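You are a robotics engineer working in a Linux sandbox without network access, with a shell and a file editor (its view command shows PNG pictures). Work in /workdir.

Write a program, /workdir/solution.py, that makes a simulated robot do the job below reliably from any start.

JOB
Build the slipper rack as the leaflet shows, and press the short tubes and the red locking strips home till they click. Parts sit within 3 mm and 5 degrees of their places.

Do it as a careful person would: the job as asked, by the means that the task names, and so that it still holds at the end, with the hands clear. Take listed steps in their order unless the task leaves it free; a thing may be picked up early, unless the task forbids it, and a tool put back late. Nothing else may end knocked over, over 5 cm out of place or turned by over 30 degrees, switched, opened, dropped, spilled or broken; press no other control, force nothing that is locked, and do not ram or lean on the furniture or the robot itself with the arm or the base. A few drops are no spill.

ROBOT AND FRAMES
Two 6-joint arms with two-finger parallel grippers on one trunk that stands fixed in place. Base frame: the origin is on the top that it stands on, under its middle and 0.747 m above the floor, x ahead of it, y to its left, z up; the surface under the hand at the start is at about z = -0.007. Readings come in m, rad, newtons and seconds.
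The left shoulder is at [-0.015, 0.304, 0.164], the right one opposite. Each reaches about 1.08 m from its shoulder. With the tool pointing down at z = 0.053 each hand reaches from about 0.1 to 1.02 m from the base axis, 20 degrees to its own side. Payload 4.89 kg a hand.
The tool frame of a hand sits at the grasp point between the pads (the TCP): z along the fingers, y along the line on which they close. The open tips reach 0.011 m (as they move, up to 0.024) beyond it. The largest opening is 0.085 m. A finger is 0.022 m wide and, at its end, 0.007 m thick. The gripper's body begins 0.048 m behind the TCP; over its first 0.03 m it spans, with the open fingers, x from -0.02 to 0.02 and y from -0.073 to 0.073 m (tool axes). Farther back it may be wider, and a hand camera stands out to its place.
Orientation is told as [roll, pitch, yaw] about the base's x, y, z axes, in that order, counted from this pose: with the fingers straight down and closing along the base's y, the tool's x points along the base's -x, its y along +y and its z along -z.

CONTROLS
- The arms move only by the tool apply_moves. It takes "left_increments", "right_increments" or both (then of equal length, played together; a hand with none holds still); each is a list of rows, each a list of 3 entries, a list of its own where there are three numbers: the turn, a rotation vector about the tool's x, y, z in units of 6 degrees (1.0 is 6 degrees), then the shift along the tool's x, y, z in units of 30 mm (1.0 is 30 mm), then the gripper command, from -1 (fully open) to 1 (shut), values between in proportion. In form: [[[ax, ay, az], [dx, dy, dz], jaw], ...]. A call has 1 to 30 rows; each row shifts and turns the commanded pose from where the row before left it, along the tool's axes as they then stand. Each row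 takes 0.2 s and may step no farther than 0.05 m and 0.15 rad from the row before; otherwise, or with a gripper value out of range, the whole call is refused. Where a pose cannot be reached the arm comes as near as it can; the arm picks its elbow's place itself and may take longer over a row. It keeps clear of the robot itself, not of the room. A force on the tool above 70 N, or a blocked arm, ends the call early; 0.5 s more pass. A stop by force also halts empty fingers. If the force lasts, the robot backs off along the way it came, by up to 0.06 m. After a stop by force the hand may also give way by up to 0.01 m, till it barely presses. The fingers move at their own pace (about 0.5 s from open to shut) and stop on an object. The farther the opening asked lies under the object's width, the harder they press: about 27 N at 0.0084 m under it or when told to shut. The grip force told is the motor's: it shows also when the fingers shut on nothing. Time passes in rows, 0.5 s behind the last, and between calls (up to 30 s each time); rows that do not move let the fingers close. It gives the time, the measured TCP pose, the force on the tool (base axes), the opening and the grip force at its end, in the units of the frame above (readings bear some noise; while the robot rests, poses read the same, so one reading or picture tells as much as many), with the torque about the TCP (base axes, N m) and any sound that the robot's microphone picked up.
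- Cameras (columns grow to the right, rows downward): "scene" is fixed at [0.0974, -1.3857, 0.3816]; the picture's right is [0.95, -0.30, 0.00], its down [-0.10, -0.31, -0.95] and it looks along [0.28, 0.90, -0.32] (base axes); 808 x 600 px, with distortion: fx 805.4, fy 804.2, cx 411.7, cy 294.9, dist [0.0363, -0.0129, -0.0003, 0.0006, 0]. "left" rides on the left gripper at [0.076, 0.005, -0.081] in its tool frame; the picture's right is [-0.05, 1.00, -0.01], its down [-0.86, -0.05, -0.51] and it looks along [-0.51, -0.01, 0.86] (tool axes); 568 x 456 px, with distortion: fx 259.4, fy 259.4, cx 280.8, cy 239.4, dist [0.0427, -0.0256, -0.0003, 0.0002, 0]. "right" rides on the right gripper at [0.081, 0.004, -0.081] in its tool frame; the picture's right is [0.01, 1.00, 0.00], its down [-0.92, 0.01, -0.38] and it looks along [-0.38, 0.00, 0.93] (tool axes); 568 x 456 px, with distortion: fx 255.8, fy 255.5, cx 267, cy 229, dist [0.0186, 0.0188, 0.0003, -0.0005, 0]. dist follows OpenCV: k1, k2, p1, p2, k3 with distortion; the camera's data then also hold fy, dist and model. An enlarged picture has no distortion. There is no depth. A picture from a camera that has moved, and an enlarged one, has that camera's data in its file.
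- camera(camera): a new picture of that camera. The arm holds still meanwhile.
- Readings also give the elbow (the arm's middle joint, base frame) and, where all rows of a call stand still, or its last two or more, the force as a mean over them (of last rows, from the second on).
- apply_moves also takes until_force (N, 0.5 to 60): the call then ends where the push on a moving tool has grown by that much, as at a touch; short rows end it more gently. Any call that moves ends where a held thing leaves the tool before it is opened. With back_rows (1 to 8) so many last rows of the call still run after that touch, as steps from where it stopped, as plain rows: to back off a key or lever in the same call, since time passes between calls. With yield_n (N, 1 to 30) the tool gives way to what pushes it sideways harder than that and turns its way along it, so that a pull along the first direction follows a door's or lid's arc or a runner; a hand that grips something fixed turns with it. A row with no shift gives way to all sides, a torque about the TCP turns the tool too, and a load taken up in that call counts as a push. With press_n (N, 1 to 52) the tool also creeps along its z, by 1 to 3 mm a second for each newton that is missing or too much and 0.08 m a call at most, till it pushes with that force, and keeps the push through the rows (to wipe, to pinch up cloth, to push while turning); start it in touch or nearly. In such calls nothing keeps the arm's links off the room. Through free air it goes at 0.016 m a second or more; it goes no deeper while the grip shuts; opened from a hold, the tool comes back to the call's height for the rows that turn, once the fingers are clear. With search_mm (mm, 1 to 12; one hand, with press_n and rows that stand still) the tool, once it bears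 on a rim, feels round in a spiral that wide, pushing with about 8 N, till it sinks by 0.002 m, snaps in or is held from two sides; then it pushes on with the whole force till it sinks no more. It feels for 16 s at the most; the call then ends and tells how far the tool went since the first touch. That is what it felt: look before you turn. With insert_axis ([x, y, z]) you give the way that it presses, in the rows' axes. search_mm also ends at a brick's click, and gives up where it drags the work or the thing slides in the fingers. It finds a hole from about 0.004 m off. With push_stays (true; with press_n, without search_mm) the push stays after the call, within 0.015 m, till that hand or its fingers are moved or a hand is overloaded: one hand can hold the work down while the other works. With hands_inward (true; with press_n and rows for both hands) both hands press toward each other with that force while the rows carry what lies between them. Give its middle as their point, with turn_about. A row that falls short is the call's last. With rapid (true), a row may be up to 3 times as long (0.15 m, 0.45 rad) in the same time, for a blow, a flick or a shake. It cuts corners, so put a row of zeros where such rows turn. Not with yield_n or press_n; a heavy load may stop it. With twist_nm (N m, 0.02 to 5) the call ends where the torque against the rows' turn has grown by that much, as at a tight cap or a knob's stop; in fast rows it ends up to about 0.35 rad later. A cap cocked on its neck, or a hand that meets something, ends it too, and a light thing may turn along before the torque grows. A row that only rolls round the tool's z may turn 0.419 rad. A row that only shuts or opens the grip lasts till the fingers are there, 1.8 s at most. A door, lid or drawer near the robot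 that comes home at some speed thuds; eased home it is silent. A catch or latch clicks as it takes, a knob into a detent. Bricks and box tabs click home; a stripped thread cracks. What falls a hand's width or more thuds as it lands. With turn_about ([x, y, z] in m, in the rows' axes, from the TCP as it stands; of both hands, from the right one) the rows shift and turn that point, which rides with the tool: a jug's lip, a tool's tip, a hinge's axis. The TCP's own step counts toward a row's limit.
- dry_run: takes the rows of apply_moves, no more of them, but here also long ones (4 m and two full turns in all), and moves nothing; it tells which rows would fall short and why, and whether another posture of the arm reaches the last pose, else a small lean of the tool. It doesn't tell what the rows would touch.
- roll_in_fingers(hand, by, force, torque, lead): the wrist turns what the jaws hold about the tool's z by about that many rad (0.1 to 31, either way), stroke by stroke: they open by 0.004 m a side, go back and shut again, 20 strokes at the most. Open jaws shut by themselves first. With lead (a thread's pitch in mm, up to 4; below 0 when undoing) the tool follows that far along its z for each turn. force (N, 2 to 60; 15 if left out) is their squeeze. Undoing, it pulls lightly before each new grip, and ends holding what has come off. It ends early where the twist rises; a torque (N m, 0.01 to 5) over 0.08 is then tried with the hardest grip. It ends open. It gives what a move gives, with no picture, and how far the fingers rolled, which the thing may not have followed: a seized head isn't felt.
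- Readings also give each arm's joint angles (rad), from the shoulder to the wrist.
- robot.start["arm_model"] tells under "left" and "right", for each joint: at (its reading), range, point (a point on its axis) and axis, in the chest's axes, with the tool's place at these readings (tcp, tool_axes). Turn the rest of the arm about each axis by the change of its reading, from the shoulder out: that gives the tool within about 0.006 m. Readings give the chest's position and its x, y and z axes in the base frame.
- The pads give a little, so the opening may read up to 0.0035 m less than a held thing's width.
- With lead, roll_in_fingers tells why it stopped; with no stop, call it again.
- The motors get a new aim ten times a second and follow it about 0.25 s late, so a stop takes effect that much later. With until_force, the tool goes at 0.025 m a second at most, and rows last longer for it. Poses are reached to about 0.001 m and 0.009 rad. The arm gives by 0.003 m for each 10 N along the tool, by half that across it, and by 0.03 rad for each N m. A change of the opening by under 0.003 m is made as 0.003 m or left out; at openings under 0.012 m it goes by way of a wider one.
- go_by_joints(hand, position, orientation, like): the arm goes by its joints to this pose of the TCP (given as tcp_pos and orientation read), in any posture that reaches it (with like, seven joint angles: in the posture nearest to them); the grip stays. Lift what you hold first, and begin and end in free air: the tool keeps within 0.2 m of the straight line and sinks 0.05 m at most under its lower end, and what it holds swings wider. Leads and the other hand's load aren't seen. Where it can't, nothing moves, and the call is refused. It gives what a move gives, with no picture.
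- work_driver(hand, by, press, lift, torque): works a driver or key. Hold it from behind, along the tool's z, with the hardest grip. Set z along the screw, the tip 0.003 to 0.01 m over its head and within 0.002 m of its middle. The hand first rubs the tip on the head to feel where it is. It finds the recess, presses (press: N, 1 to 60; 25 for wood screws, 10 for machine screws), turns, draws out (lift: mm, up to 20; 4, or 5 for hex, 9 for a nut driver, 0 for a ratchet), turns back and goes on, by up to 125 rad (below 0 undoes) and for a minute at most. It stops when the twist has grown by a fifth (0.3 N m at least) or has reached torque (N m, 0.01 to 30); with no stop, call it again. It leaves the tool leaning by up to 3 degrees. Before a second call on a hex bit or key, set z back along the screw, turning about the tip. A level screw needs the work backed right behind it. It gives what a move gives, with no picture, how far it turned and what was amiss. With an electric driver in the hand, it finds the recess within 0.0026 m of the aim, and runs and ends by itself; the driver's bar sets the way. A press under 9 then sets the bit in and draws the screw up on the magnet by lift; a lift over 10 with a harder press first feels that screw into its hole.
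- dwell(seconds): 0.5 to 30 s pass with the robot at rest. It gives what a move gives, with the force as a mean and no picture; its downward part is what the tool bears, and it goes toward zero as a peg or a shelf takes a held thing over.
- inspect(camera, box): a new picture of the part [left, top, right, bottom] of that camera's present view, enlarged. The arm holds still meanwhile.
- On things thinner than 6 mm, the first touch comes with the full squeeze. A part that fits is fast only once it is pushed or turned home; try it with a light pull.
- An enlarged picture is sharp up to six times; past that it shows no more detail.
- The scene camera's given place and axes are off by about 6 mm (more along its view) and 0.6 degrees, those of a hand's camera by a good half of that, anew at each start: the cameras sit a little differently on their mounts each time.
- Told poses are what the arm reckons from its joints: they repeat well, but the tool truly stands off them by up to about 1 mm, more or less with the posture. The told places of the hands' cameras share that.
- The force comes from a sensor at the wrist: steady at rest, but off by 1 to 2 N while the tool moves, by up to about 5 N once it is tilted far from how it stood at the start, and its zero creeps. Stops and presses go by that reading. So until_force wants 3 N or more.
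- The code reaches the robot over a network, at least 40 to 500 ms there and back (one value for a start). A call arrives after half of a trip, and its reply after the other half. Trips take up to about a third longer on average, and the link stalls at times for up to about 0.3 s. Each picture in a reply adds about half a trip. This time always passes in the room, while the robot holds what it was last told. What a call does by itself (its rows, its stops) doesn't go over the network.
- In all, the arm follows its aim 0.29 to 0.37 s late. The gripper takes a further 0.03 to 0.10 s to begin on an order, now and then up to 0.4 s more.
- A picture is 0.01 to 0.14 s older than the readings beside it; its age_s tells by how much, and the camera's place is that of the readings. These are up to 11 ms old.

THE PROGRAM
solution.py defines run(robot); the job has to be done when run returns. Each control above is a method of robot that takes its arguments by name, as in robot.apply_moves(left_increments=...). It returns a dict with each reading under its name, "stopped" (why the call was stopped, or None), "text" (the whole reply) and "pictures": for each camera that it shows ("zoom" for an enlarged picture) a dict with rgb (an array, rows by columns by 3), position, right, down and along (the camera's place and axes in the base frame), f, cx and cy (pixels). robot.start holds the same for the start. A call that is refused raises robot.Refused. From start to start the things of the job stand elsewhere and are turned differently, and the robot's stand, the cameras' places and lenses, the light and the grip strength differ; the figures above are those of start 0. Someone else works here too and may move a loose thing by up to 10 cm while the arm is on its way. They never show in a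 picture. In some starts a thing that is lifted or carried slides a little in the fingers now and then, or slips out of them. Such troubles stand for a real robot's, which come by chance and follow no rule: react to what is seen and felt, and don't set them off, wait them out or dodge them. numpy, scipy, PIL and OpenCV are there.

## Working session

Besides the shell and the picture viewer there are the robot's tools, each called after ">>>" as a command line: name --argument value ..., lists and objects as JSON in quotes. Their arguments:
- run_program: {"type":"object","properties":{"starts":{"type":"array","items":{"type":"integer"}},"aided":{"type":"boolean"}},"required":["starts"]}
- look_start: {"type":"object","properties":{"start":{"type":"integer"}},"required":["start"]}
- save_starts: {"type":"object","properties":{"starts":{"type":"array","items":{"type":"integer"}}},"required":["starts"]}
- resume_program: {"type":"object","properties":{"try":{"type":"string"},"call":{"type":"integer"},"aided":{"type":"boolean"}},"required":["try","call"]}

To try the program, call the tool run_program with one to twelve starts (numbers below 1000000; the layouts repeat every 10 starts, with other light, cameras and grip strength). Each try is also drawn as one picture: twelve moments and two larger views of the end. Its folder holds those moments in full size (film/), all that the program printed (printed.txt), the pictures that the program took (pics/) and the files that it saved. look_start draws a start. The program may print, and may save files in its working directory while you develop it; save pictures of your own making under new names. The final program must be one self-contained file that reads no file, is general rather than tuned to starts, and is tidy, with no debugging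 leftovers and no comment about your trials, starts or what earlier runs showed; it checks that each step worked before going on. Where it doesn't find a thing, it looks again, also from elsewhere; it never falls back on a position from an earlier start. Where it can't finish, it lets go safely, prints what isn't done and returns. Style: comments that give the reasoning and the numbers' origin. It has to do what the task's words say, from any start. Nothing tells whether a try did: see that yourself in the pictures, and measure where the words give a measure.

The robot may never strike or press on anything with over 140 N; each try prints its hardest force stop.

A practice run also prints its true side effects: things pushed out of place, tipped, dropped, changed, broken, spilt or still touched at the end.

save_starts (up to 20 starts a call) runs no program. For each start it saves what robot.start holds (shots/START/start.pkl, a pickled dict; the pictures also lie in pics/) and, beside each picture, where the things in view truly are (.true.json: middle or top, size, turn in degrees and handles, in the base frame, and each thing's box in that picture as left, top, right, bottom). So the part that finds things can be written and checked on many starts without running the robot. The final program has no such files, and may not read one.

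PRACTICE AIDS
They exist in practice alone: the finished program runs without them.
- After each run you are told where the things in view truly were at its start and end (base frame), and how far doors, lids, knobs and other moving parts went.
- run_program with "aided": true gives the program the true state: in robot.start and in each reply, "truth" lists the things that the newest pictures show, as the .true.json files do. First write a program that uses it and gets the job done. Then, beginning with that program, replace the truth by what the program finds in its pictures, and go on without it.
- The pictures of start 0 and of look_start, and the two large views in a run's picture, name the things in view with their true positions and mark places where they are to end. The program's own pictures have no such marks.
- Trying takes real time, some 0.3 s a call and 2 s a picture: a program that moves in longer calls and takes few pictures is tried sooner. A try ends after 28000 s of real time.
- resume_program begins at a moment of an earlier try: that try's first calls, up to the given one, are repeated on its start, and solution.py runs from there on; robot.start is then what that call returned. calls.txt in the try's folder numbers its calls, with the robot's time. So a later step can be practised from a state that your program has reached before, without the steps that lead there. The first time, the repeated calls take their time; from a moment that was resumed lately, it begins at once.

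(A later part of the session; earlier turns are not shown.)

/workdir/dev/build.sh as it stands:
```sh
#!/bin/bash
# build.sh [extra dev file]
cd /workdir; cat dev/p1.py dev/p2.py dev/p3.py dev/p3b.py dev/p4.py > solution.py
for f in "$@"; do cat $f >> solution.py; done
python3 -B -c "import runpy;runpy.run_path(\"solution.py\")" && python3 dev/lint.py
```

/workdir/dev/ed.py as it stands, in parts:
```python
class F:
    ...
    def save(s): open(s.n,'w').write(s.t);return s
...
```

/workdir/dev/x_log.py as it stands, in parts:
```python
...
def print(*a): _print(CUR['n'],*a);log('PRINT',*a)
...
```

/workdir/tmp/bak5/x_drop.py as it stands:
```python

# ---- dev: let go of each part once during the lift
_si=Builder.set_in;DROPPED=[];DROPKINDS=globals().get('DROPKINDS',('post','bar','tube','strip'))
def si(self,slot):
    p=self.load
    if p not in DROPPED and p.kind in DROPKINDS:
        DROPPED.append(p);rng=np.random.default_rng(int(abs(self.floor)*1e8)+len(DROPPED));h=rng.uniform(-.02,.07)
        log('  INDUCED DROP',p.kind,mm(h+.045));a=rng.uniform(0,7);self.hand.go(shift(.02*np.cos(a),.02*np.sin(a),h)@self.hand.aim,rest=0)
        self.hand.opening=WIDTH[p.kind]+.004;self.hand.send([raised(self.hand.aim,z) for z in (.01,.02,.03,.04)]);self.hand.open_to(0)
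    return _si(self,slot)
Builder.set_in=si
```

>>> run_program --starts '[130,131,132,133,134,135,136,137,138,139]'

```text
start 130: the program ran to its end; ended at 604 s after 277 calls; force stops 0; side effects: none; picture: runs/049_start130/film.png
truly, at the start (base frame, m): slipper rack base middle [0.36, -0.397, 0.015], turned -81.0 degrees; side bar middle [0.371, -0.662, 0.015], turned -87.0 degrees; side bar middle [0.362, -0.718, 0.015], turned -85.0 degrees; long tube middle [0.325, -0.005, 0.012], turned -169.0 degrees; long tube middle [0.333, -0.048, 0.012], turned -169.0 degrees; long tube middle [0.342, -0.094, 0.012], turned -169.0 degrees; long tube middle [0.351, -0.138, 0.012], turned -169.0 degrees; long tube middle [0.359, -0.183, 0.012], turned -169.0 degrees; short tube middle [0.266, -0.617, 0.074], turned -124.0 degrees; short tube middle [0.315, -0.613, 0.074], turned 39.0 degrees; short tube middle [0.365, -0.609, 0.074], turned 168.0 degrees; short tube middle [0.414, -0.605, 0.074], turned -121.0 degrees; locking strip middle [0.441, -0.759, 0.0], turned -80.0 degrees; locking strip middle [0.448, -0.845, 0.0], turned -89.0 degrees; tube rest middle [0.342, -0.093, 0.003], turned -79.0 degrees; shine brush middle [0.3, 0.089, 0.017], turned 15.0 degrees
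truly, at the end (base frame, m): slipper rack base middle [0.376, -0.393, 0.015], turned -83.0 degrees; side bar middle [0.357, -0.246, 0.162], turned -83.0 degrees; side bar middle [0.395, -0.541, 0.162], turned 97.0 degrees; long tube middle [0.303, -0.402, 0.169], turned 97.0 degrees; long tube middle [0.34, -0.398, 0.17], turned -83.0 degrees; long tube middle [0.376, -0.394, 0.17], turned -83.0 degrees; long tube middle [0.413, -0.388, 0.17], turned 97.0 degrees; long tube middle [0.449, -0.384, 0.17], turned 97.0 degrees; short tube middle [0.459, -0.232, 0.084], turned 59.0 degrees; short tube middle [0.497, -0.528, 0.084], turned -116.0 degrees; short tube middle [0.255, -0.258, 0.084], turned 13.0 degrees; short tube middle [0.293, -0.554, 0.084], turned 83.0 degrees; locking strip middle [0.357, -0.246, 0.184], turned -83.0 degrees; locking strip middle [0.395, -0.541, 0.184], turned 97.0 degrees; kitchen roll middle [0.596, 0.199, 0.108], turned -18.0 degrees; tube rest middle [0.344, -0.096, 0.003], turned -78.0 degrees
truly, parts that move: brown mailer left lid wing turns from 90 (shut) to 0 (open) degrees: 0 at the start, 0 to 0 on the way, 0 at the end; brown mailer lid turns from 90 (shut) to 0 (open) degrees: -0 at the start, -0 to -0 on the way, -0 at the end; brown mailer tuck flap turns from 90 (shut) to 0 (open) degrees: -0 at the start, -0 to -0 on the way, -0 at the end
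The rack is built.

start 131: the program ran to its end; ended at 682 s after 310 calls; force stops 0; side effects: none; picture: runs/049_start131/film.png
truly, at the start (base frame, m): slipper rack base middle [0.367, -0.314, 0.012], turned -96.0 degrees; side bar middle [0.242, -0.589, 0.012], turned -89.0 degrees; side bar middle [0.356, -0.631, 0.012], turned -74.0 degrees; long tube middle [0.323, 0.059, 0.01], turned -168.0 degrees; long tube middle [0.331, 0.018, 0.01], turned -168.0 degrees; long tube middle [0.34, -0.023, 0.01], turned -168.0 degrees; long tube middle [0.349, -0.064, 0.01], turned -168.0 degrees; long tube middle [0.358, -0.105, 0.01], turned -168.0 degrees; short tube middle [0.214, -0.515, 0.067], turned -25.0 degrees; short tube middle [0.26, -0.513, 0.067], turned -106.0 degrees; short tube middle [0.306, -0.511, 0.067], turned 148.0 degrees; short tube middle [0.351, -0.509, 0.067], turned 58.0 degrees; locking strip middle [0.379, -0.689, -0.002], turned -83.0 degrees; locking strip middle [0.316, -0.784, -0.002], turned -69.0 degrees; tube rest middle [0.34, -0.024, 0.001], turned -78.0 degrees; brown mailer left wall top middle [0.217, -0.926, -0.007], turned to 0.0 degrees (shut 90.0, open 0.0)
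truly, at the end (base frame, m): slipper rack base middle [0.408, -0.309, 0.012], turned -91.0 degrees; side bar middle [0.405, -0.446, 0.148], turned 89.0 degrees; side bar middle [0.411, -0.171, 0.148], turned -91.0 degrees; long tube middle [0.34, -0.307, 0.155], turned -91.0 degrees; long tube middle [0.374, -0.308, 0.155], turned -91.0 degrees; long tube middle [0.408, -0.308, 0.155], turned -91.0 degrees; long tube middle [0.442, -0.31, 0.155], turned -91.0 degrees; long tube middle [0.476, -0.31, 0.155], turned -91.0 degrees; short tube middle [0.506, -0.173, 0.076], turned -53.0 degrees; short tube middle [0.499, -0.449, 0.076], turned 93.0 degrees; short tube middle [0.316, -0.169, 0.076], turned 31.0 degrees; short tube middle [0.31, -0.444, 0.076], turned -103.0 degrees; locking strip middle [0.411, -0.171, 0.168], turned -91.0 degrees; locking strip middle [0.405, -0.446, 0.168], turned -92.0 degrees; leaflet middle [0.63, -0.293, 0.125], turned -91.0 degrees; peg middle [0.363, 0.348, 0.004], turned -87.0 degrees
truly, parts that move: brown mailer left wall top turns from 90 (shut) to 0 (open) degrees: 0 at the start, 0 to 0 on the way, 0 at the end; brown mailer left inner wall turns from 90 (shut) to 0 (open) degrees: 0 at the start, 0 to 0 on the way, 0 at the end; brown mailer left back ear turns from 90 (shut) to 0 (open) degrees: 0 at the start, 0 to 0 on the way, 0 at the end; brown mailer left outer wall turns from 90 (shut) to 0 (open) degrees: 0 at the start, 0 to 0 on the way, 0 at the end
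Trying again: a bar was not where it had been.
The rack is built.

start 132: the program ran to its end; ended at 744 s after 363 calls; force stops 0; side effects: none; picture: runs/049_start132/film.png
truly, at the start (base frame, m): slipper rack base middle [0.267, -0.418, 0.013], turned -91.0 degrees; side bar middle [0.163, -0.712, 0.013], turned -88.0 degrees; side bar middle [0.208, -0.758, 0.013], turned -88.0 degrees; long tube middle [0.449, -0.08, 0.011], turned 158.0 degrees; long tube middle [0.433, -0.119, 0.011], turned 158.0 degrees; long tube middle [0.417, -0.158, 0.011], turned 158.0 degrees; long tube middle [0.401, -0.197, 0.011], turned 158.0 degrees; long tube middle [0.385, -0.235, 0.011], turned 158.0 degrees; short tube middle [0.179, -0.633, 0.068], turned -136.0 degrees; short tube middle [0.225, -0.634, 0.068], turned 174.0 degrees; short tube middle [0.271, -0.636, 0.068], turned -141.0 degrees; short tube middle [0.317, -0.637, 0.068], turned 144.0 degrees; locking strip middle [0.13, -0.831, -0.001], turned -112.0 degrees; locking strip middle [0.226, -0.921, -0.001], turned -112.0 degrees; leaflet middle [0.51, -0.549, 0.126], turned -93.0 degrees; shoe cleaner spray middle [0.621, 0.013, 0.106], turned 6.0 degrees
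truly, at the end (base frame, m): slipper rack base middle [0.358, -0.432, 0.013], turned -96.0 degrees; side bar middle [0.371, -0.295, 0.15], turned -96.0 degrees; side bar middle [0.344, -0.57, 0.15], turned 84.0 degrees; long tube middle [0.29, -0.426, 0.157], turned -96.0 degrees; long tube middle [0.324, -0.43, 0.157], turned 84.0 degrees; long tube middle [0.358, -0.433, 0.157], turned -96.0 degrees; long tube middle [0.392, -0.437, 0.157], turned -96.0 degrees; long tube middle [0.425, -0.439, 0.157], turned -96.0 degrees; short tube middle [0.466, -0.304, 0.078], turned 74.0 degrees; short tube middle [0.439, -0.579, 0.078], turned 57.0 degrees; short tube middle [0.277, -0.285, 0.078], turned -145.0 degrees; short tube middle [0.25, -0.56, 0.078], turned -18.0 degrees; locking strip middle [0.371, -0.295, 0.17], turned -95.0 degrees; locking strip middle [0.344, -0.57, 0.17], turned 85.0 degrees; tube rest middle [0.417, -0.159, 0.002], turned -112.0 degrees; leaflet middle [0.661, 0.421, 0.126], turned -96.0 degrees
truly, parts that move: brown mailer left lid wing turns from 90 (shut) to 0 (open) degrees: 0 at the start, 0 to 0 on the way, 0 at the end; brown mailer left inner wall turns from 90 (shut) to 0 (open) degrees: 0 at the start, 0 to 0 on the way, 0 at the end
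Trying again: a bar was not where it had been.
Trying again: a part slipped out of the fingers.
The rack is built.

start 133: the program ran to its end; ended at 701 s after 288 calls; force stops 0; side effects: none; picture: runs/049_start133/film.png
truly, at the start (base frame, m): slipper rack base middle [0.306, -0.391, 0.009], turned -88.0 degrees; side bar middle [0.226, -0.663, 0.009], turned -87.0 degrees; side bar middle [0.185, -0.715, 0.009], turned -92.0 degrees; long tube middle [0.339, -0.037, 0.007], turned 170.0 degrees; long tube middle [0.332, -0.076, 0.007], turned 170.0 degrees; long tube middle [0.325, -0.117, 0.007], turned 170.0 degrees; long tube middle [0.318, -0.155, 0.007], turned 170.0 degrees; long tube middle [0.311, -0.195, 0.007], turned 170.0 degrees; short tube middle [0.18, -0.585, 0.062], turned 115.0 degrees; short tube middle [0.224, -0.586, 0.062], turned -63.0 degrees; short tube middle [0.269, -0.586, 0.062], turned -133.0 degrees; short tube middle [0.313, -0.587, 0.062], turned -160.0 degrees; locking strip middle [0.196, -0.764, -0.004], turned -95.0 degrees; locking strip middle [0.139, -0.813, -0.004], turned -108.0 degrees; kitchen roll middle [0.415, -0.916, 0.105], turned -129.0 degrees; washing-up liquid middle [0.602, -0.895, 0.103], turned 87.0 degrees
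truly, at the end (base frame, m): slipper rack base middle [0.364, -0.391, 0.009], turned -89.0 degrees; side bar middle [0.362, -0.258, 0.14], turned -89.0 degrees; side bar middle [0.365, -0.524, 0.14], turned 91.0 degrees; long tube middle [0.299, -0.392, 0.147], turned 91.0 degrees; long tube middle [0.331, -0.391, 0.147], turned 91.0 degrees; long tube middle [0.364, -0.391, 0.147], turned 91.0 degrees; long tube middle [0.397, -0.391, 0.147], turned -89.0 degrees; long tube middle [0.429, -0.391, 0.147], turned -89.0 degrees; short tube middle [0.454, -0.257, 0.071], turned -175.0 degrees; short tube middle [0.457, -0.523, 0.071], turned -174.0 degrees; short tube middle [0.271, -0.259, 0.071], turned 71.0 degrees; short tube middle [0.274, -0.525, 0.071], turned 39.0 degrees; locking strip middle [0.362, -0.258, 0.16], turned 90.0 degrees; locking strip middle [0.365, -0.524, 0.16], turned -89.0 degrees; tube rest middle [0.325, -0.119, -0.001], turned -99.0 degrees; leaflet middle [0.593, 0.495, 0.123], turned -92.0 degrees
truly, parts that move: brown mailer tuck flap turns from 90 (shut) to 0 (open) degrees: -0 at the start, -0 to -0 on the way, -0 at the end; brown mailer left lid wing turns from 90 (shut) to 0 (open) degrees: 0 at the start, 0 to 0 on the way, 0 at the end; brown mailer left back ear turns from 90 (shut) to 0 (open) degrees: 0 at the start, 0 to 0 on the way, 0 at the end
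The rack is built.

start 134: the program ran to its end; ended at 641 s after 450 calls; force stops 0; side effects: rack rail was dropped, not set down; picture: runs/049_start134/film.png
truly, at the start (base frame, m): slipper rack base middle [0.293, -0.43, 0.01], turned -85.0 degrees; side bar middle [0.244, -0.705, 0.011], turned -88.0 degrees; side bar middle [0.247, -0.75, 0.011], turned -90.0 degrees; long tube middle [0.386, -0.051, 0.008], turned 178.0 degrees; long tube middle [0.385, -0.092, 0.008], turned 178.0 degrees; long tube middle [0.384, -0.134, 0.008], turned 178.0 degrees; long tube middle [0.383, -0.173, 0.008], turned 178.0 degrees; long tube middle [0.382, -0.213, 0.008], turned 178.0 degrees; short tube middle [0.219, -0.649, 0.064], turned 130.0 degrees; short tube middle [0.264, -0.646, 0.064], turned 6.0 degrees; short tube middle [0.308, -0.644, 0.064], turned -36.0 degrees; short tube middle [0.352, -0.642, 0.064], turned -161.0 degrees; locking strip middle [0.287, -0.812, -0.003], turned -92.0 degrees; locking strip middle [0.285, -0.946, -0.003], turned -114.0 degrees; kitchen roll middle [0.565, 0.12, 0.106], turned 177.0 degrees; shine brush middle [0.33, 0.039, 0.014], turned 21.0 degrees
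truly, at the end (base frame, m): slipper rack base middle [0.365, -0.417, 0.01], turned -93.0 degrees; side bar middle [0.373, -0.284, 0.142], turned -93.0 degrees; side bar middle [0.358, -0.55, 0.142], turned 87.0 degrees; long tube middle [0.386, -0.051, 0.008], turned 178.0 degrees; long tube middle [0.385, -0.092, 0.008], turned 178.0 degrees; long tube middle [0.384, -0.134, 0.008], turned 178.0 degrees; long tube middle [0.383, -0.173, 0.008], turned 178.0 degrees; long tube middle [0.43, -0.27, -0.003], turned 179.0 degrees; short tube middle [0.465, -0.289, 0.073], turned -33.0 degrees; short tube middle [0.45, -0.555, 0.073], turned -112.0 degrees; short tube middle [0.281, -0.279, 0.073], turned 161.0 degrees; short tube middle [0.266, -0.545, 0.073], turned 35.0 degrees; locking strip middle [0.287, -0.812, -0.003], turned -92.0 degrees; locking strip middle [0.285, -0.946, -0.003], turned -114.0 degrees; leaflet middle [0.562, -0.534, 0.124], turned -91.0 degrees; kitchen roll middle [0.565, 0.12, 0.106], turned 177.0 degrees
Trying again: a part slipped out of the fingers.
Giving up: a tube was not found.
Not built in: tube, tube, tube, tube, tube, strip, strip.

start 135: the program ran to its end; ended at 650 s after 298 calls; force stops 0; side effects: none; picture: runs/049_start135/film.png
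truly, at the start (base frame, m): slipper rack base middle [0.281, -0.409, 0.01], turned -94.0 degrees; side bar middle [0.269, -0.696, 0.011], turned -95.0 degrees; side bar middle [0.259, -0.752, 0.011], turned -92.0 degrees; long tube middle [0.423, -0.061, 0.008], turned -169.0 degrees; long tube middle [0.43, -0.1, 0.008], turned -169.0 degrees; long tube middle [0.438, -0.139, 0.008], turned -169.0 degrees; long tube middle [0.446, -0.177, 0.008], turned -169.0 degrees; long tube middle [0.453, -0.216, 0.008], turned -169.0 degrees; short tube middle [0.21, -0.631, 0.062], turned 15.0 degrees; short tube middle [0.254, -0.632, 0.062], turned 161.0 degrees; short tube middle [0.297, -0.633, 0.062], turned 117.0 degrees; short tube middle [0.34, -0.633, 0.062], turned -53.0 degrees; locking strip middle [0.295, -0.811, -0.003], turned -97.0 degrees; locking strip middle [0.199, -0.864, -0.003], turned -100.0 degrees; washing-up liquid middle [0.519, -0.903, 0.104], turned 42.0 degrees; tube rest middle [0.438, -0.139, 0.0], turned -79.0 degrees
truly, at the end (base frame, m): slipper rack base middle [0.364, -0.414, 0.01], turned -93.0 degrees; side bar middle [0.372, -0.285, 0.138], turned -93.0 degrees; side bar middle [0.357, -0.544, 0.138], turned 87.0 degrees; long tube middle [0.301, -0.411, 0.145], turned -93.0 degrees; long tube middle [0.333, -0.412, 0.145], turned -93.0 degrees; long tube middle [0.364, -0.415, 0.145], turned -93.0 degrees; long tube middle [0.397, -0.417, 0.145], turned -93.0 degrees; long tube middle [0.428, -0.419, 0.145], turned -93.0 degrees; short tube middle [0.461, -0.29, 0.071], turned -146.0 degrees; short tube middle [0.446, -0.549, 0.071], turned 46.0 degrees; short tube middle [0.283, -0.28, 0.071], turned -43.0 degrees;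 short tube middle [0.267, -0.538, 0.071], turned 147.0 degrees; locking strip middle [0.357, -0.544, 0.157], turned -93.0 degrees; locking strip middle [0.372, -0.285, 0.157], turned 87.0 degrees; tube rest middle [0.438, -0.14, 0.0], turned -79.0 degrees; leaflet middle [0.637, 0.462, 0.124], turned -92.0 degrees
truly, parts that move: brown mailer left lid wing turns from 90 (shut) to 0 (open) degrees: 0 at the start, 0 to 0 on the way, 0 at the end; brown mailer left inner wall turns from 90 (shut) to 0 (open) degrees: 0 at the start, 0 to 0 on the way, 0 at the end; brown mailer left back ear turns from 90 (shut) to 0 (open) degrees: 0 at the start, 0 to 0 on the way, 0 at the end
The rack is built.

start 136: the program ran to its end; ended at 654 s after 288 calls; force stops 0; side effects: none; picture: runs/049_start136/film.png
truly, at the start (base frame, m): slipper rack base middle [0.307, -0.337, 0.015], turned -96.0 degrees; side bar middle [0.324, -0.601, 0.015], turned -91.0 degrees; side bar middle [0.283, -0.653, 0.015], turned -89.0 degrees; long tube middle [0.382, 0.03, 0.012], turned 169.0 degrees; long tube middle [0.374, -0.01, 0.012], turned 169.0 degrees; long tube middle [0.366, -0.052, 0.012], turned 169.0 degrees; long tube middle [0.359, -0.09, 0.012], turned 169.0 degrees; long tube middle [0.351, -0.13, 0.012], turned 169.0 degrees; short tube middle [0.213, -0.535, 0.068], turned -134.0 degrees; short tube middle [0.257, -0.539, 0.068], turned 93.0 degrees; short tube middle [0.302, -0.543, 0.068], turned -131.0 degrees; short tube middle [0.346, -0.547, 0.068], turned -134.0 degrees; locking strip middle [0.273, -0.71, 0.001], turned -84.0 degrees; locking strip middle [0.23, -0.798, 0.001], turned -78.0 degrees; kitchen roll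 middle [0.351, -0.953, 0.11], turned 29.0 degrees; brown mailer left lid wing middle [0.253, -1.05, -0.003], turned to 0.0 degrees (shut 90.0, open 0.0)
truly, at the end (base frame, m): slipper rack base middle [0.384, -0.337, 0.015], turned -89.0 degrees; side bar middle [0.382, -0.203, 0.147], turned -89.0 degrees; side bar middle [0.387, -0.471, 0.147], turned 91.0 degrees; long tube middle [0.318, -0.338, 0.154], turned -89.0 degrees; long tube middle [0.352, -0.337, 0.153], turned -89.0 degrees; long tube middle [0.384, -0.336, 0.153], turned -89.0 degrees; long tube middle [0.417, -0.337, 0.154], turned 91.0 degrees; long tube middle [0.45, -0.336, 0.154], turned -89.0 degrees; short tube middle [0.473, -0.201, 0.077], turned -60.0 degrees; short tube middle [0.479, -0.469, 0.077], turned -58.0 degrees; short tube middle [0.289, -0.205, 0.077], turned 123.0 degrees; short tube middle [0.295, -0.472, 0.077], turned 74.0 degrees; locking strip middle [0.382, -0.203, 0.166], turned -89.0 degrees; locking strip middle [0.387, -0.471, 0.166], turned -89.0 degrees; tube rest middle [0.366, -0.054, 0.004], turned -100.0 degrees; peg middle [0.391, 0.307, 0.007], turned -91.0 degrees
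truly, parts that move: brown mailer left lid wing turns from 90 (shut) to 0 (open) degrees: 0 at the start, 0 to 0 on the way, 0 at the end; brown mailer left inner wall turns from 90 (shut) to 0 (open) degrees: 0 at the start, 0 to 0 on the way, 0 at the end
The rack is built.

start 137: the program ran to its end; ended at 682 s after 327 calls; force stops 0; side effects: none; picture: runs/049_start137/film.png
truly, at the start (base frame, m): slipper rack base middle [0.318, -0.366, 0.014], turned -76.0 degrees; side bar middle [0.363, -0.641, 0.014], turned -90.0 degrees; side bar middle [0.389, -0.689, 0.014], turned -88.0 degrees; long tube middle [0.245, 0.02, 0.012], turned -179.0 degrees; long tube middle [0.245, -0.019, 0.012], turned -179.0 degrees; long tube middle [0.246, -0.059, 0.012], turned -179.0 degrees; long tube middle [0.247, -0.097, 0.012], turned -179.0 degrees; long tube middle [0.248, -0.136, 0.012], turned -179.0 degrees; short tube middle [0.281, -0.587, 0.065], turned -9.0 degrees; short tube middle [0.324, -0.585, 0.065], turned 167.0 degrees; short tube middle [0.366, -0.583, 0.065], turned -26.0 degrees; short tube middle [0.409, -0.582, 0.065], turned 24.0 degrees; locking strip middle [0.314, -0.747, 0.001], turned -91.0 degrees; locking strip middle [0.35, -0.866, 0.001], turned -125.0 degrees; leaflet middle [0.594, -0.366, 0.128], turned -89.0 degrees; shine brush middle [0.318, 0.099, 0.018], turned 9.0 degrees
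truly, at the end (base frame, m): slipper rack base middle [0.353, -0.346, 0.014], turned -76.0 degrees; side bar middle [0.322, -0.222, 0.14], turned -76.0 degrees; side bar middle [0.384, -0.47, 0.14], turned 104.0 degrees; long tube middle [0.292, -0.361, 0.147], turned -76.0 degrees; long tube middle [0.323, -0.354, 0.147], turned -76.0 degrees; long tube middle [0.353, -0.346, 0.147], turned 104.0 degrees; long tube middle [0.384, -0.338, 0.147], turned -76.0 degrees; long tube middle [0.414, -0.33, 0.147], turned -76.0 degrees; short tube middle [0.408, -0.201, 0.073], turned -155.0 degrees; short tube middle [0.47, -0.449, 0.073], turned 21.0 degrees; short tube middle [0.237, -0.243, 0.073], turned -175.0 degrees; short tube middle [0.299, -0.492, 0.073], turned -122.0 degrees; locking strip middle [0.384, -0.47, 0.159], turned -76.0 degrees; locking strip middle [0.322, -0.222, 0.159], turned 104.0 degrees; peg middle [0.364, 0.272, 0.008], turned -86.0 degrees; tube rest middle [0.246, -0.059, 0.003], turned -89.0 degrees
truly, parts that move: brown mailer left wall top turns from 90 (shut) to 0 (open) degrees: 0 at the start, 0 to 0 on the way, 0 at the end; brown mailer left inner wall turns from 90 (shut) to 0 (open) degrees: 0 at the start, 0 to 0 on the way, 0 at the end; brown mailer left back ear turns from 90 (shut) to 0 (open) degrees: 0 at the start, 0 to 0 on the way, 0 at the end; brown mailer left lid wing turns from 90 (shut) to 0 (open) degrees: 0 at the start, 0 to 0 on the way, 0 at the end
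Trying again: a strip was not where it had been.
The rack is built.

start 138: the program ran to its end; ended at 721 s after 302 calls; force stops 0; side effects: none; picture: runs/049_start138/film.png
truly, at the start (base frame, m): slipper rack base middle [0.257, -0.381, 0.016], turned -95.0 degrees; side bar middle [0.199, -0.659, 0.016], turned -92.0 degrees; side bar middle [0.217, -0.714, 0.016], turned -95.0 degrees; long tube middle [0.382, -0.001, 0.014], turned 177.0 degrees; long tube middle [0.38, -0.043, 0.014], turned 177.0 degrees; long tube middle [0.378, -0.087, 0.014], turned 177.0 degrees; long tube middle [0.376, -0.131, 0.014], turned 177.0 degrees; long tube middle [0.374, -0.174, 0.014], turned 177.0 degrees; short tube middle [0.135, -0.588, 0.073], turned 70.0 degrees; short tube middle [0.182, -0.59, 0.073], turned -53.0 degrees; short tube middle [0.23, -0.593, 0.073], turned 42.0 degrees; short tube middle [0.278, -0.596, 0.073], turned -115.0 degrees; locking strip middle [0.12, -0.757, 0.001], turned -95.0 degrees; locking strip middle [0.192, -0.851, 0.001], turned -68.0 degrees; kitchen roll middle [0.354, -0.968, 0.11], turned -165.0 degrees; tube rest middle [0.378, -0.088, 0.005], turned -93.0 degrees
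truly, at the end (base frame, m): slipper rack base middle [0.377, -0.393, 0.016], turned -98.0 degrees; side bar middle [0.397, -0.251, 0.158], turned -98.0 degrees; side bar middle [0.358, -0.536, 0.158], turned 82.0 degrees; long tube middle [0.308, -0.384, 0.165], turned 82.0 degrees; long tube middle [0.343, -0.389, 0.165], turned 82.0 degrees; long tube middle [0.378, -0.394, 0.165], turned 82.0 degrees; long tube middle [0.412, -0.398, 0.165], turned -98.0 degrees; long tube middle [0.447, -0.403, 0.165], turned 82.0 degrees; short tube middle [0.495, -0.265, 0.083], turned 179.0 degrees; short tube middle [0.456, -0.549, 0.083], turned 122.0 degrees; short tube middle [0.299, -0.238, 0.083], turned -74.0 degrees; short tube middle [0.26, -0.522, 0.083], turned 83.0 degrees; locking strip middle [0.397, -0.251, 0.179], turned 82.0 degrees; locking strip middle [0.358, -0.536, 0.179], turned 82.0 degrees; tube rest middle [0.377, -0.091, 0.005], turned -93.0 degrees; leaflet middle [0.612, 0.487, 0.128], turned -94.0 degrees
truly, parts that move: brown mailer left lid wing turns from 90 (shut) to 0 (open) degrees: 0 at the start, 0 to 0 on the way, 0 at the end; brown mailer left inner wall turns from 90 (shut) to 0 (open) degrees: 0 at the start, 0 to 0 on the way, 0 at the end
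The rack is built.

start 139: the program ran to its end; ended at 627 s after 293 calls; force stops 0; side effects: none; picture: runs/049_start139/film.png
truly, at the start (base frame, m): slipper rack base middle [0.378, -0.308, 0.01], turned -90.0 degrees; side bar middle [0.337, -0.555, 0.01], turned -92.0 degrees; side bar middle [0.366, -0.616, 0.01], turned -77.0 degrees; long tube middle [0.254, 0.06, 0.008], turned 174.0 degrees; long tube middle [0.249, 0.021, 0.008], turned 174.0 degrees; long tube middle [0.245, -0.019, 0.008], turned 174.0 degrees; long tube middle [0.24, -0.058, 0.008], turned 174.0 degrees; long tube middle [0.236, -0.097, 0.008], turned 174.0 degrees; short tube middle [0.287, -0.487, 0.062], turned 0.0 degrees; short tube middle [0.33, -0.495, 0.062], turned -107.0 degrees; short tube middle [0.372, -0.503, 0.062], turned 29.0 degrees; short tube middle [0.415, -0.511, 0.062], turned 54.0 degrees; locking strip middle [0.319, -0.708, -0.003], turned -106.0 degrees; locking strip middle [0.316, -0.787, -0.003], turned -125.0 degrees; tube holder middle [0.351, -0.499, 0.003], turned -101.0 degrees; leaflet middle [0.621, -0.258, 0.124], turned -88.0 degrees
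truly, at the end (base frame, m): slipper rack base middle [0.402, -0.289, 0.01], turned -90.0 degrees; side bar middle [0.402, -0.419, 0.138], turned 90.0 degrees; side bar middle [0.403, -0.159, 0.138], turned -90.0 degrees; long tube middle [0.339, -0.29, 0.145], turned -90.0 degrees; long tube middle [0.37, -0.289, 0.145], turned -90.0 degrees; long tube middle [0.402, -0.288, 0.145], turned 90.0 degrees; long tube middle [0.434, -0.289, 0.145], turned 90.0 degrees; long tube middle [0.466, -0.289, 0.145], turned -90.0 degrees; short tube middle [0.492, -0.159, 0.07], turned -103.0 degrees; short tube middle [0.492, -0.419, 0.07], turned 106.0 degrees; short tube middle [0.313, -0.159, 0.07], turned -73.0 degrees; short tube middle [0.313, -0.419, 0.07], turned -92.0 degrees; locking strip middle [0.403, -0.159, 0.157], turned -90.0 degrees; locking strip middle [0.402, -0.419, 0.157], turned -90.0 degrees; leaflet middle [0.621, -0.258, 0.124], turned -88.0 degrees; peg middle [0.365, 0.304, 0.004], turned -88.0 degrees
truly, parts that move: brown mailer left wall top turns from 90 (shut) to 0 (open) degrees: 0 at the start, 0 to 0 on the way, 0 at the end; brown mailer left back ear turns from 90 (shut) to 0 (open) degrees: 0 at the start, 0 to 0 on the way, 0 at the end; brown mailer left inner wall turns from 90 (shut) to 0 (open) degrees: 0 at the start, 0 to 0 on the way, 0 at the end
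The rack is built.
```

View /workdir/runs/049_start134/film.png

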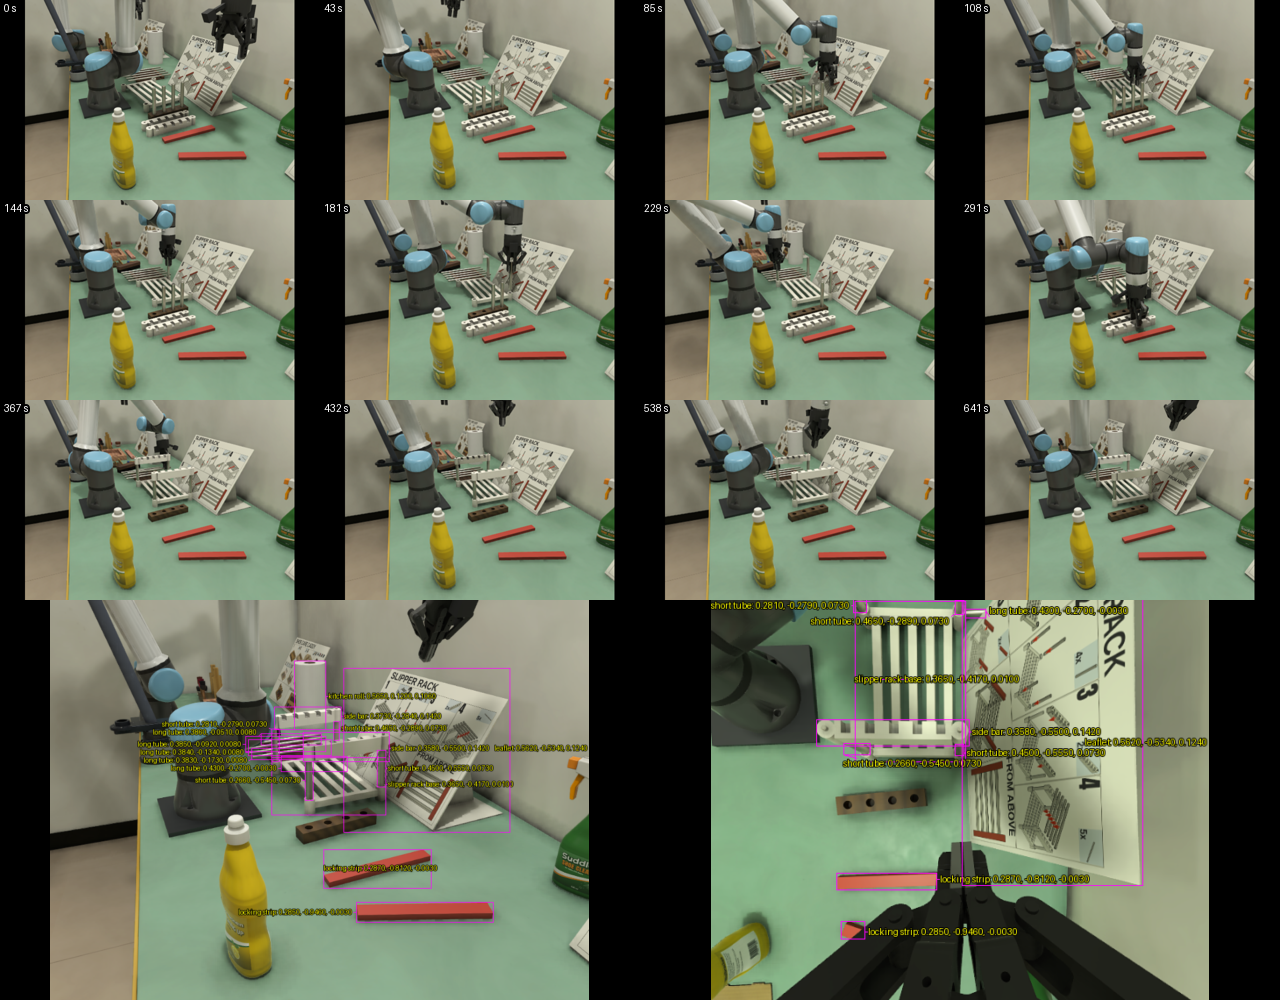

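```bash
cd /workdir; ls runs/049_start134/pics | grep png | tr '\n' ' '; awk '{print $1,$4}' runs/049_start134/calls.txt | sed -n 150,200p | tr '\n' ';'
```

```text
000_left.png 000_right.png 000_scene.png 006_right.png 010_right.png 013_right.png 017_right.png 020_right.png 024_right.png 028_right.png 033_right.png 036_right.png 051_right.png 058_right.png 064_right.png 073_right.png 074_zoom.png 090_right.png 099_right.png 100_zoom.png 114_right.png 122_right.png 123_zoom.png 137_right.png 145_right.png 146_zoom.png 159_right.png 167_right.png 172_right.png 178_right.png 186_right.png 191_right.png 197_right.png 207_right.png 208_zoom.png 211_right.png 212_zoom.png 215_right.png 216_zoom.png 220_right.png 221_zoom.png 224_right.png 225_zoom.png 228_right.png 229_zoom.png 232_right.png 233_zoom.png 236_right.png 237_zoom.png 241_right.png 242_zoom.png 245_right.png 246_zoom.png 249_right.png 250_zoom.png 253_right.png 254_zoom.png 257_right.png 258_zoom.png 262_right.png 263_zoom.png 266_right.png 267_zoom.png 270_right.png 271_zoom.png 274_right.png 275_zoom.png 278_right.png 279_zoom.png 282_right.png 283_zoom.png 286_right.png 287_zoom.png 291_right.png 292_zoom.png 295_right.png 296_zoom.png 299_right.png 300_zoom.png 303_right.png 304_zoom.png 307_right.png 308_zoom.png 311_right.png 312_zoom.png 315_right.png 316_zoom.png 320_right.png 321_zoom.png 324_right.png 325_zoom.png 328_right.png 329_zoom.png 332_right.png 333_zoom.png 336_right.png 337_zoom.png 340_right.png 341_zoom.png 344_right.png 345_zoom.png 349_right.png 350_zoom.png 353_right.png 354_zoom.png 357_right.png 358_zoom.png 361_right.png 362_zoom.png 365_right.png 366_zoom.png 369_right.png 370_zoom.png 373_right.png 374_zoom.png 377_right.png 378_zoom.png 382_right.png 383_zoom.png 386_right.png 387_zoom.png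 390_right.png 391_zoom.png 394_right.png 395_zoom.png 398_right.png 399_zoom.png 402_right.png 403_zoom.png 406_right.png 407_zoom.png 410_right.png 411_zoom.png 415_right.png 416_zoom.png 419_right.png 420_zoom.png 423_right.png 424_zoom.png 427_right.png 428_zoom.png 431_right.png 432_zoom.png 435_right.png 436_zoom.png 439_right.png 440_zoom.png 443_right.png 444_zoom.png 447_right.png 448_zoom.png 452_right.png 453_zoom.png 456_right.png 457_zoom.png 460_right.png 461_zoom.png 464_right.png 465_zoom.png 468_right.png 469_zoom.png 472_right.png 473_zoom.png 476_right.png 477_zoom.png 481_right.png 482_zoom.png 485_right.png 486_zoom.png 489_right.png 490_zoom.png 150 camera;151 apply_moves;152 apply_moves;153 apply_moves;154 dry_run;155 apply_moves;156 apply_moves;157 camera;158 apply_moves;159 apply_moves;160 apply_moves;161 camera;162 dry_run;163 dry_run;164 dry_run;165 apply_moves;166 apply_moves;167 camera;168 apply_moves;169 apply_moves;170 apply_moves;171 dry_run;172 apply_moves;173 dry_run;174 apply_moves;175 apply_moves;176 camera;177 inspect;178 dry_run;179 apply_moves;180 camera;181 inspect;182 dry_run;183 apply_moves;184 camera;185 inspect;186 dry_run;187 apply_moves;188 camera;189 inspect;190 dry_run;191 apply_moves;192 camera;193 inspect;194 dry_run;195 apply_moves;196 camera;197 inspect;198 dry_run;199 apply_moves;200 camera;
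```

```bash
cd /workdir; python3 - <<'E'
from PIL import Image
fs=['197_right','208_zoom','212_zoom','216_zoom','221_zoom','225_zoom']
W=Image.new('RGB',(640*3,514*2))
for i,f in enumerate(fs):
    im=Image.open(f'runs/049_start134/pics/{f}.png').convert('RGB');print(im.size)
    W.paste(im.resize((640,514)),(640*(i%3),514*(i//3)))
W.save('tmp/v134.png')
E
```

```text
(568, 456)
(568, 453)
(568, 453)
(568, 453)
(568, 453)
(568, 453)
```

View /workdir/tmp/v134.png

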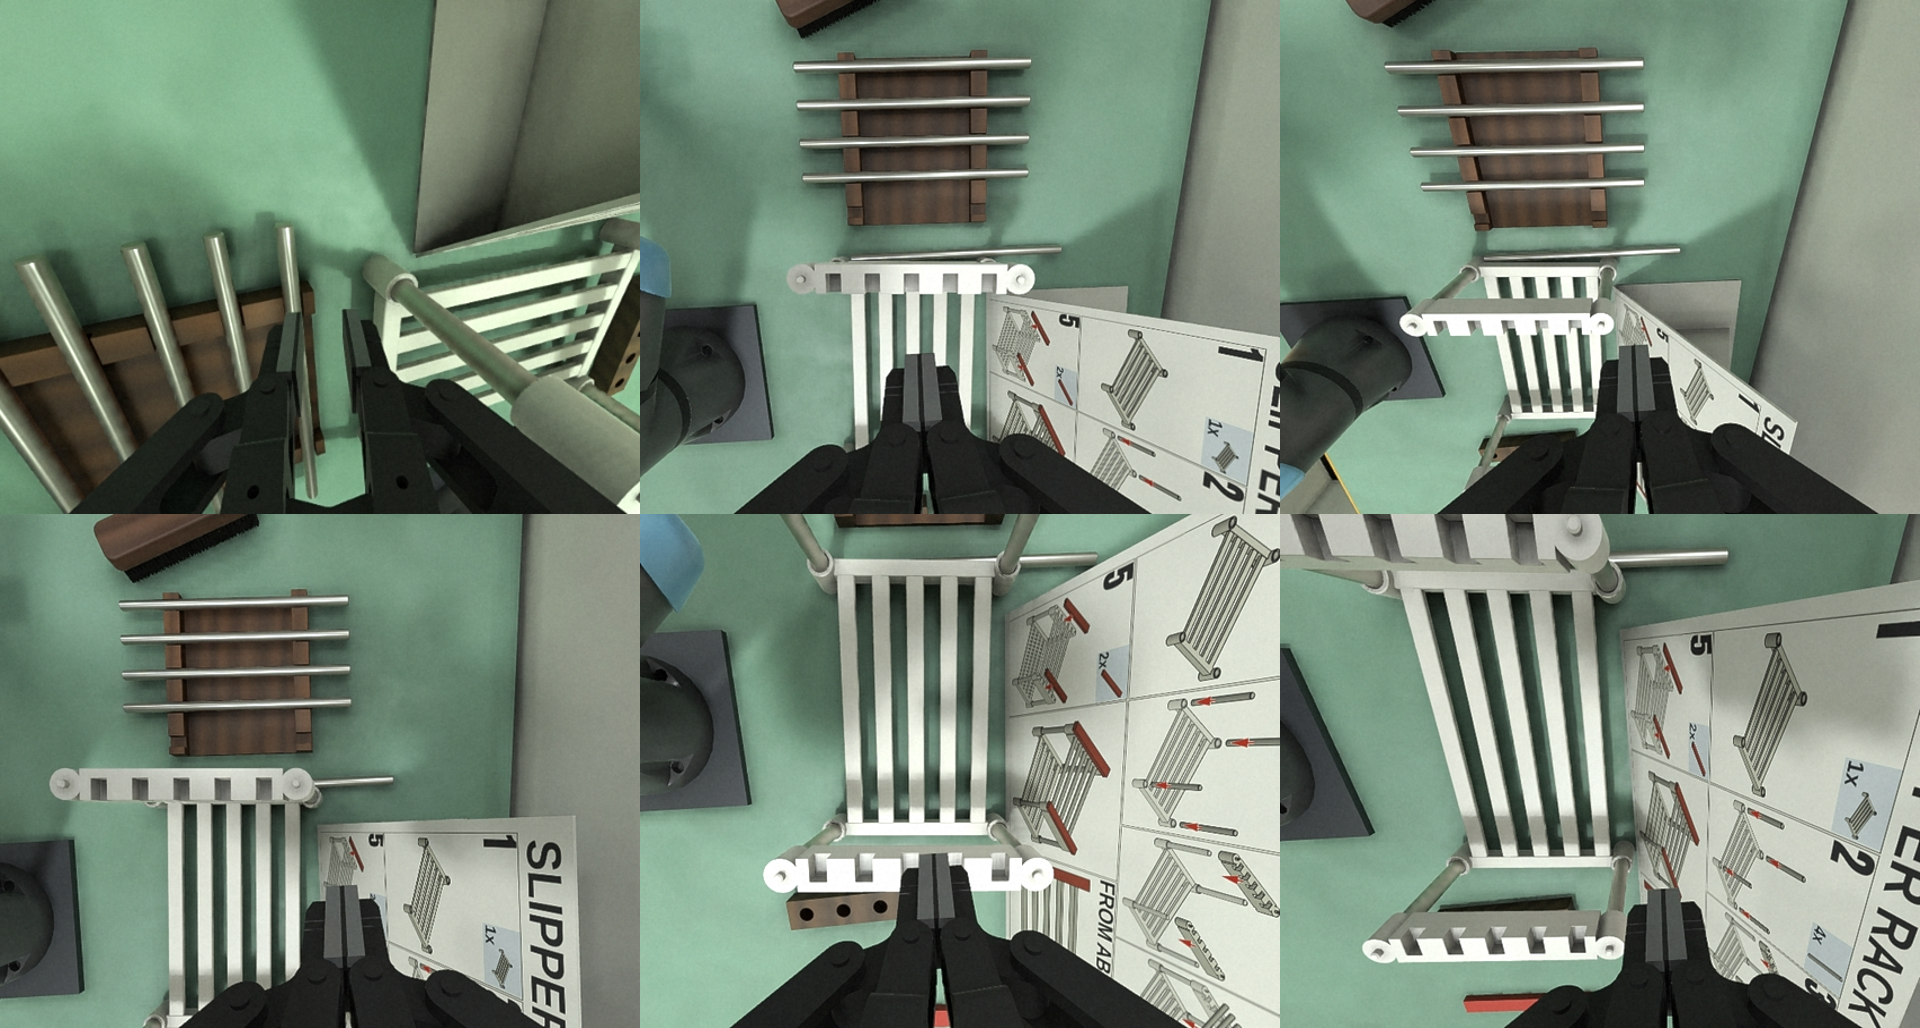

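```bash
cd /workdir
sed -n 60,200p dev/x_log.py; ls dev; cat dev/s.py
```

```text
for _n in ('push_leaflet','make_room','build_in','set_in','press_on','shove','lay_out','lay_over'): wrap(Builder,_n)
for _n in ('plan','locate','travel','take_stock','track','free_hand'): wrap(Builder,_n,True)
_ho=Builder.is_down
def ho(self,g):
    r=_ho(self,g);log('  over',self.load.kind,mm((self.hand.pose - g @ self.hold)[2, 3]));return r
Builder.is_down=ho
_gauge=Builder.gauge
def gauge(self,part,view):
    p=part.pose;QUIET.append(1);r=_gauge(self,part,view);QUIET.pop()
    log('  gauge' if self.load else '  seat',part.kind,r,FITS[-1]['share'].round(2),mm(offset(p,part.pose)),terr(part));return r
Builder.gauge=gauge
_lk=Builder.likeness;MARKS=[]
def lk(self,trial,views,others):
    QUIET.append(1);r=_lk(self,trial,views,others);QUIET.pop();MARKS.append((views[0].n,r,FITS[-1]['share'].round(2),mm(trial.pose[:3,3]),terr(trial)));return r
Builder.likeness=lk
_fp=Builder.find_part
def fp(self,part,views,window,guesses):
    MARKS.clear();FINDS.append(dict(n=[v.n for v in views],window=window,guesses=guesses,part=self.things.index(part),state=snapshot(self),truth=CUR['truth']))
    log('  truly',[(mm(t['centre']),t.get('tilt')) for t in CUR['truth'] or [] if t['name']==TN[part.kind] and all(length(o.pose[:2,3]-t['centre'][:2])>.005 for o in self.every(part.kind) if o is not part)])
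    r=_fp(self,part,views,window,guesses)
    log('  find',part.kind,r,' | '.join('%.2f %s'%(x[1],x[3]) for x in sorted([m for m in MARKS if m[0]==views[0].n],key=lambda m:-m[1])[:4]))
    for m in MARKS:
        if m[0]!=views[0].n: log('    close %d %.2f %s %s %s'%m)
    return r
Builder.find_part=fp
_print=print
def print(*a): _print(CUR['n'],*a);log('PRINT',*a)
_run=run
def run(robot):
    t=time.time()
    try: _run(Spy(robot))
    except Exception: print(traceback.format_exc())
    finally:
        open('log.txt','w').write('\n'.join(LOG)+'\n');pickle.dump(dict(finds=FINDS,fits=FITS,pics=PICS,state=STATE),open('log.pkl','wb'));print('calls',CUR['n'],'real %.0fs'%(time.time()-t))
ba0.py
build.sh
ed.py
geo0.py
lg.py
lib0.py
lint.py
mont.py
odd.py
ortho0.py
p1.py
p2.py
p3.py
p3b.py
p4.py
resume.py
s.py
sum.py
sv.py
t0.py
t1.py
t10.py
t11.py
t2.py
t3.py
t4.py
t5.py
t6.py
t7.py
t8.py
t9.py
v.py
x_drop.py
x_lab.py
x_log.py
x_survey.py
z.py
# offline: load a saved state as a Builder
import pickle,sys,time
for _f in ('p1','p2','p3','p3b','p4'): exec(open(f'/workdir/dev/{_f}.py').read())
np.set_printoptions(precision=3,suppress=True,linewidth=200)
SHOULDER=list(pickle.load(open('/workdir/runs/019_start34/log.pkl','rb'))['state'].values())[0]['shoulder']
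def mm(v): return '['+' '.join('%.1f'%(x*1000) for x in np.ravel(v))+']'
def state(run,n=None):
    L=pickle.load(open(f'/workdir/runs/{run}/log.pkl','rb'));S=n if isinstance(n,dict) else L['state'][n or min(L['state'])]
    B=Builder.__new__(Builder);B.__dict__.update(S['d']);B.arm=Arm.__new__(Arm);B.arm.shoulder=S['shoulder'];B.arm.camera=S['camera'];B.arm.mount=S['mount'];B.arm.zeros=S.get('zeros',np.zeros(4));B.arm.cast=S.get('cast',.03)
    B.hand=Hand.__new__(Hand);B.hand.__dict__.update(S['hand']);B.hand.reply=S.get('reply')
    B.things=[object.__new__(Clutter if t['kind']=='clutter' else Thing) for t in S['things']]
    for t,d in zip(B.things,S['things']): t.channel=CHANNEL.get(d['kind'],'red');t.home=d['pose'];t.__dict__.update(d);t.on=None if d['on'] is None else B.things[d['on']]
    B.base=B.things[0];B.load=None;B.L=L;return B
def topview(B,extra=(),sc=500):
    im=np.full((int(1.3*sc),int(.85*sc),3),255,np.uint8);P=lambda p:(int((p[0]+.1)*sc),int((.2-p[1])*sc))
    for t,c in [(t,(0,0,0)) for t in B.things]+[(t,(0,0,255)) for t in extra]:
        if t.kind=='clutter':
            for i,j in zip(*np.nonzero(t.map==0)): cv2.circle(im,P(t.pose[:2,3]+(i*.01,j*.01)),2,(0,160,255),-1)
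        for pose,half,r in t.boxes():
            if half.max()>1: half=half*[1,.3,1]
            q=apply(pose,np.array(list(itertools.product((1,-1),repeat=3)))*(half+r));cv2.polylines(im,[cv2.convexHull(np.int32([P(p) for p in q]))],True,c)
    cv2.circle(im,P(B.arm.shoulder),int(.221*sc),(255,0,0));cv2.circle(im,P(B.arm.shoulder),int(.07*sc),(255,0,0));return im
```

```bash
cd /workdir; dev/build.sh dev/x_log.py; cat dev/sv.py; cat dev/x_drop.py
```

```text
NO ATTR {'CELL', 'TOP', 'append'}
lines 1723 long []
exec(open('/workdir/dev/s.py').read());import json,glob
_t=open('/workdir/dev/t0.py').read();exec(_t[_t.index('def draw'):]);_t=open('/workdir/dev/v.py').read();exec(_t[_t.index('def loadrun'):_t.index('if __name__')])

# ---- dev: let go of each part once somewhere in the first seconds of its carry
_si=Builder.set_in;_sd=Hand.send;DROPPED=[];DROPKINDS=globals().get('DROPKINDS',('post','bar','tube','strip'));ARM={}
def si(self,slot):
    p=self.load
    if p not in DROPPED and p.kind in DROPKINDS:
        DROPPED.append(p);rng=np.random.default_rng(int(abs(self.floor)*1e8)+len(DROPPED))
        ARM.update(left=int(rng.integers(2,19)),w=WIDTH[p.kind]*p.scale+.004,kind=p.kind,piv=rng.uniform(0,.1)*(p.kind!='post')*-np.sign(inv(self.hold)[0,3]))
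    try: return _si(self,slot)
    finally: ARM.clear()
def sd(self,poses,**o):
    if ARM and self.holds and not o:
        i=min(ARM['left'],len(poses)-6);a=dict(ARM);ARM.clear()
        part=[q@turn(Y,a['piv']*np.clip(j-i+2,0,3)) for j,q in enumerate(poses[:i+2])]
        if max(length(offset(u,v)[3:]) for u,v in zip(part,part[1:]))>.148: part=poses[:i+2]
        rows=self._rows(part)
        for r in rows['right_increments'][i:]: r[2]=1-a['w']/.0425
        self.reply=self.robot.apply_moves(**rows);self.aim=self.pose
        log('  INDUCED DROP',a['kind'],i,'of',len(poses),mm(self.aim[:3,3]));self.open_to(0);raise Trouble('dev: caught again')
    return _sd(self,poses,**o)
Builder.set_in=si;Hand.send=sd
```

>>> run_program --starts '[134]' --aided true

```text
start 134: the program ran to its end; ended at 680 s after 338 calls; force stops 0; side effects: none; picture: runs/050_start134/film.png
truly, at the start (base frame, m): slipper rack base middle [0.293, -0.43, 0.01], turned -85.0 degrees; side bar middle [0.244, -0.705, 0.011], turned -88.0 degrees; side bar middle [0.247, -0.75, 0.011], turned -90.0 degrees; long tube middle [0.386, -0.051, 0.008], turned 178.0 degrees; long tube middle [0.385, -0.092, 0.008], turned 178.0 degrees; long tube middle [0.384, -0.134, 0.008], turned 178.0 degrees; long tube middle [0.383, -0.173, 0.008], turned 178.0 degrees; long tube middle [0.382, -0.213, 0.008], turned 178.0 degrees; short tube middle [0.219, -0.649, 0.064], turned 130.0 degrees; short tube middle [0.264, -0.646, 0.064], turned 6.0 degrees; short tube middle [0.308, -0.644, 0.064], turned -36.0 degrees; short tube middle [0.352, -0.642, 0.064], turned -161.0 degrees; locking strip middle [0.287, -0.812, -0.003], turned -92.0 degrees; locking strip middle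 [0.285, -0.946, -0.003], turned -114.0 degrees; kitchen roll middle [0.565, 0.12, 0.106], turned 177.0 degrees; shine brush middle [0.33, 0.039, 0.014], turned 21.0 degrees
truly, at the end (base frame, m): slipper rack base middle [0.364, -0.416, 0.01], turned -94.0 degrees; side bar middle [0.373, -0.282, 0.142], turned -94.0 degrees; side bar middle [0.356, -0.549, 0.142], turned 86.0 degrees; long tube middle [0.299, -0.412, 0.149], turned -93.0 degrees; long tube middle [0.332, -0.414, 0.149], turned -94.0 degrees; long tube middle [0.365, -0.416, 0.149], turned -94.0 degrees; long tube middle [0.398, -0.418, 0.149], turned 86.0 degrees; long tube middle [0.43, -0.42, 0.149], turned 86.0 degrees; short tube middle [0.465, -0.288, 0.073], turned -34.0 degrees; short tube middle [0.448, -0.555, 0.073], turned -112.0 degrees; short tube middle [0.281, -0.277, 0.073], turned 164.0 degrees; short tube middle [0.264, -0.543, 0.073], turned 36.0 degrees; locking strip middle [0.356, -0.549, 0.162], turned 86.0 degrees; locking strip middle [0.373, -0.282, 0.162], turned 86.0 degrees; kitchen roll middle [0.565, 0.12, 0.106], turned 177.0 degrees; tube rest middle [0.384, -0.134, 0.0], turned -91.0 degrees
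truly, parts that move: brown mailer left lid wing turns from 90 (shut) to 0 (open) degrees: 0 at the start, 0 to 0 on the way, 0 at the end
309 Trying again: a strip was not where it had been.
338 The rack is built.
338 calls 338 real 563s
```

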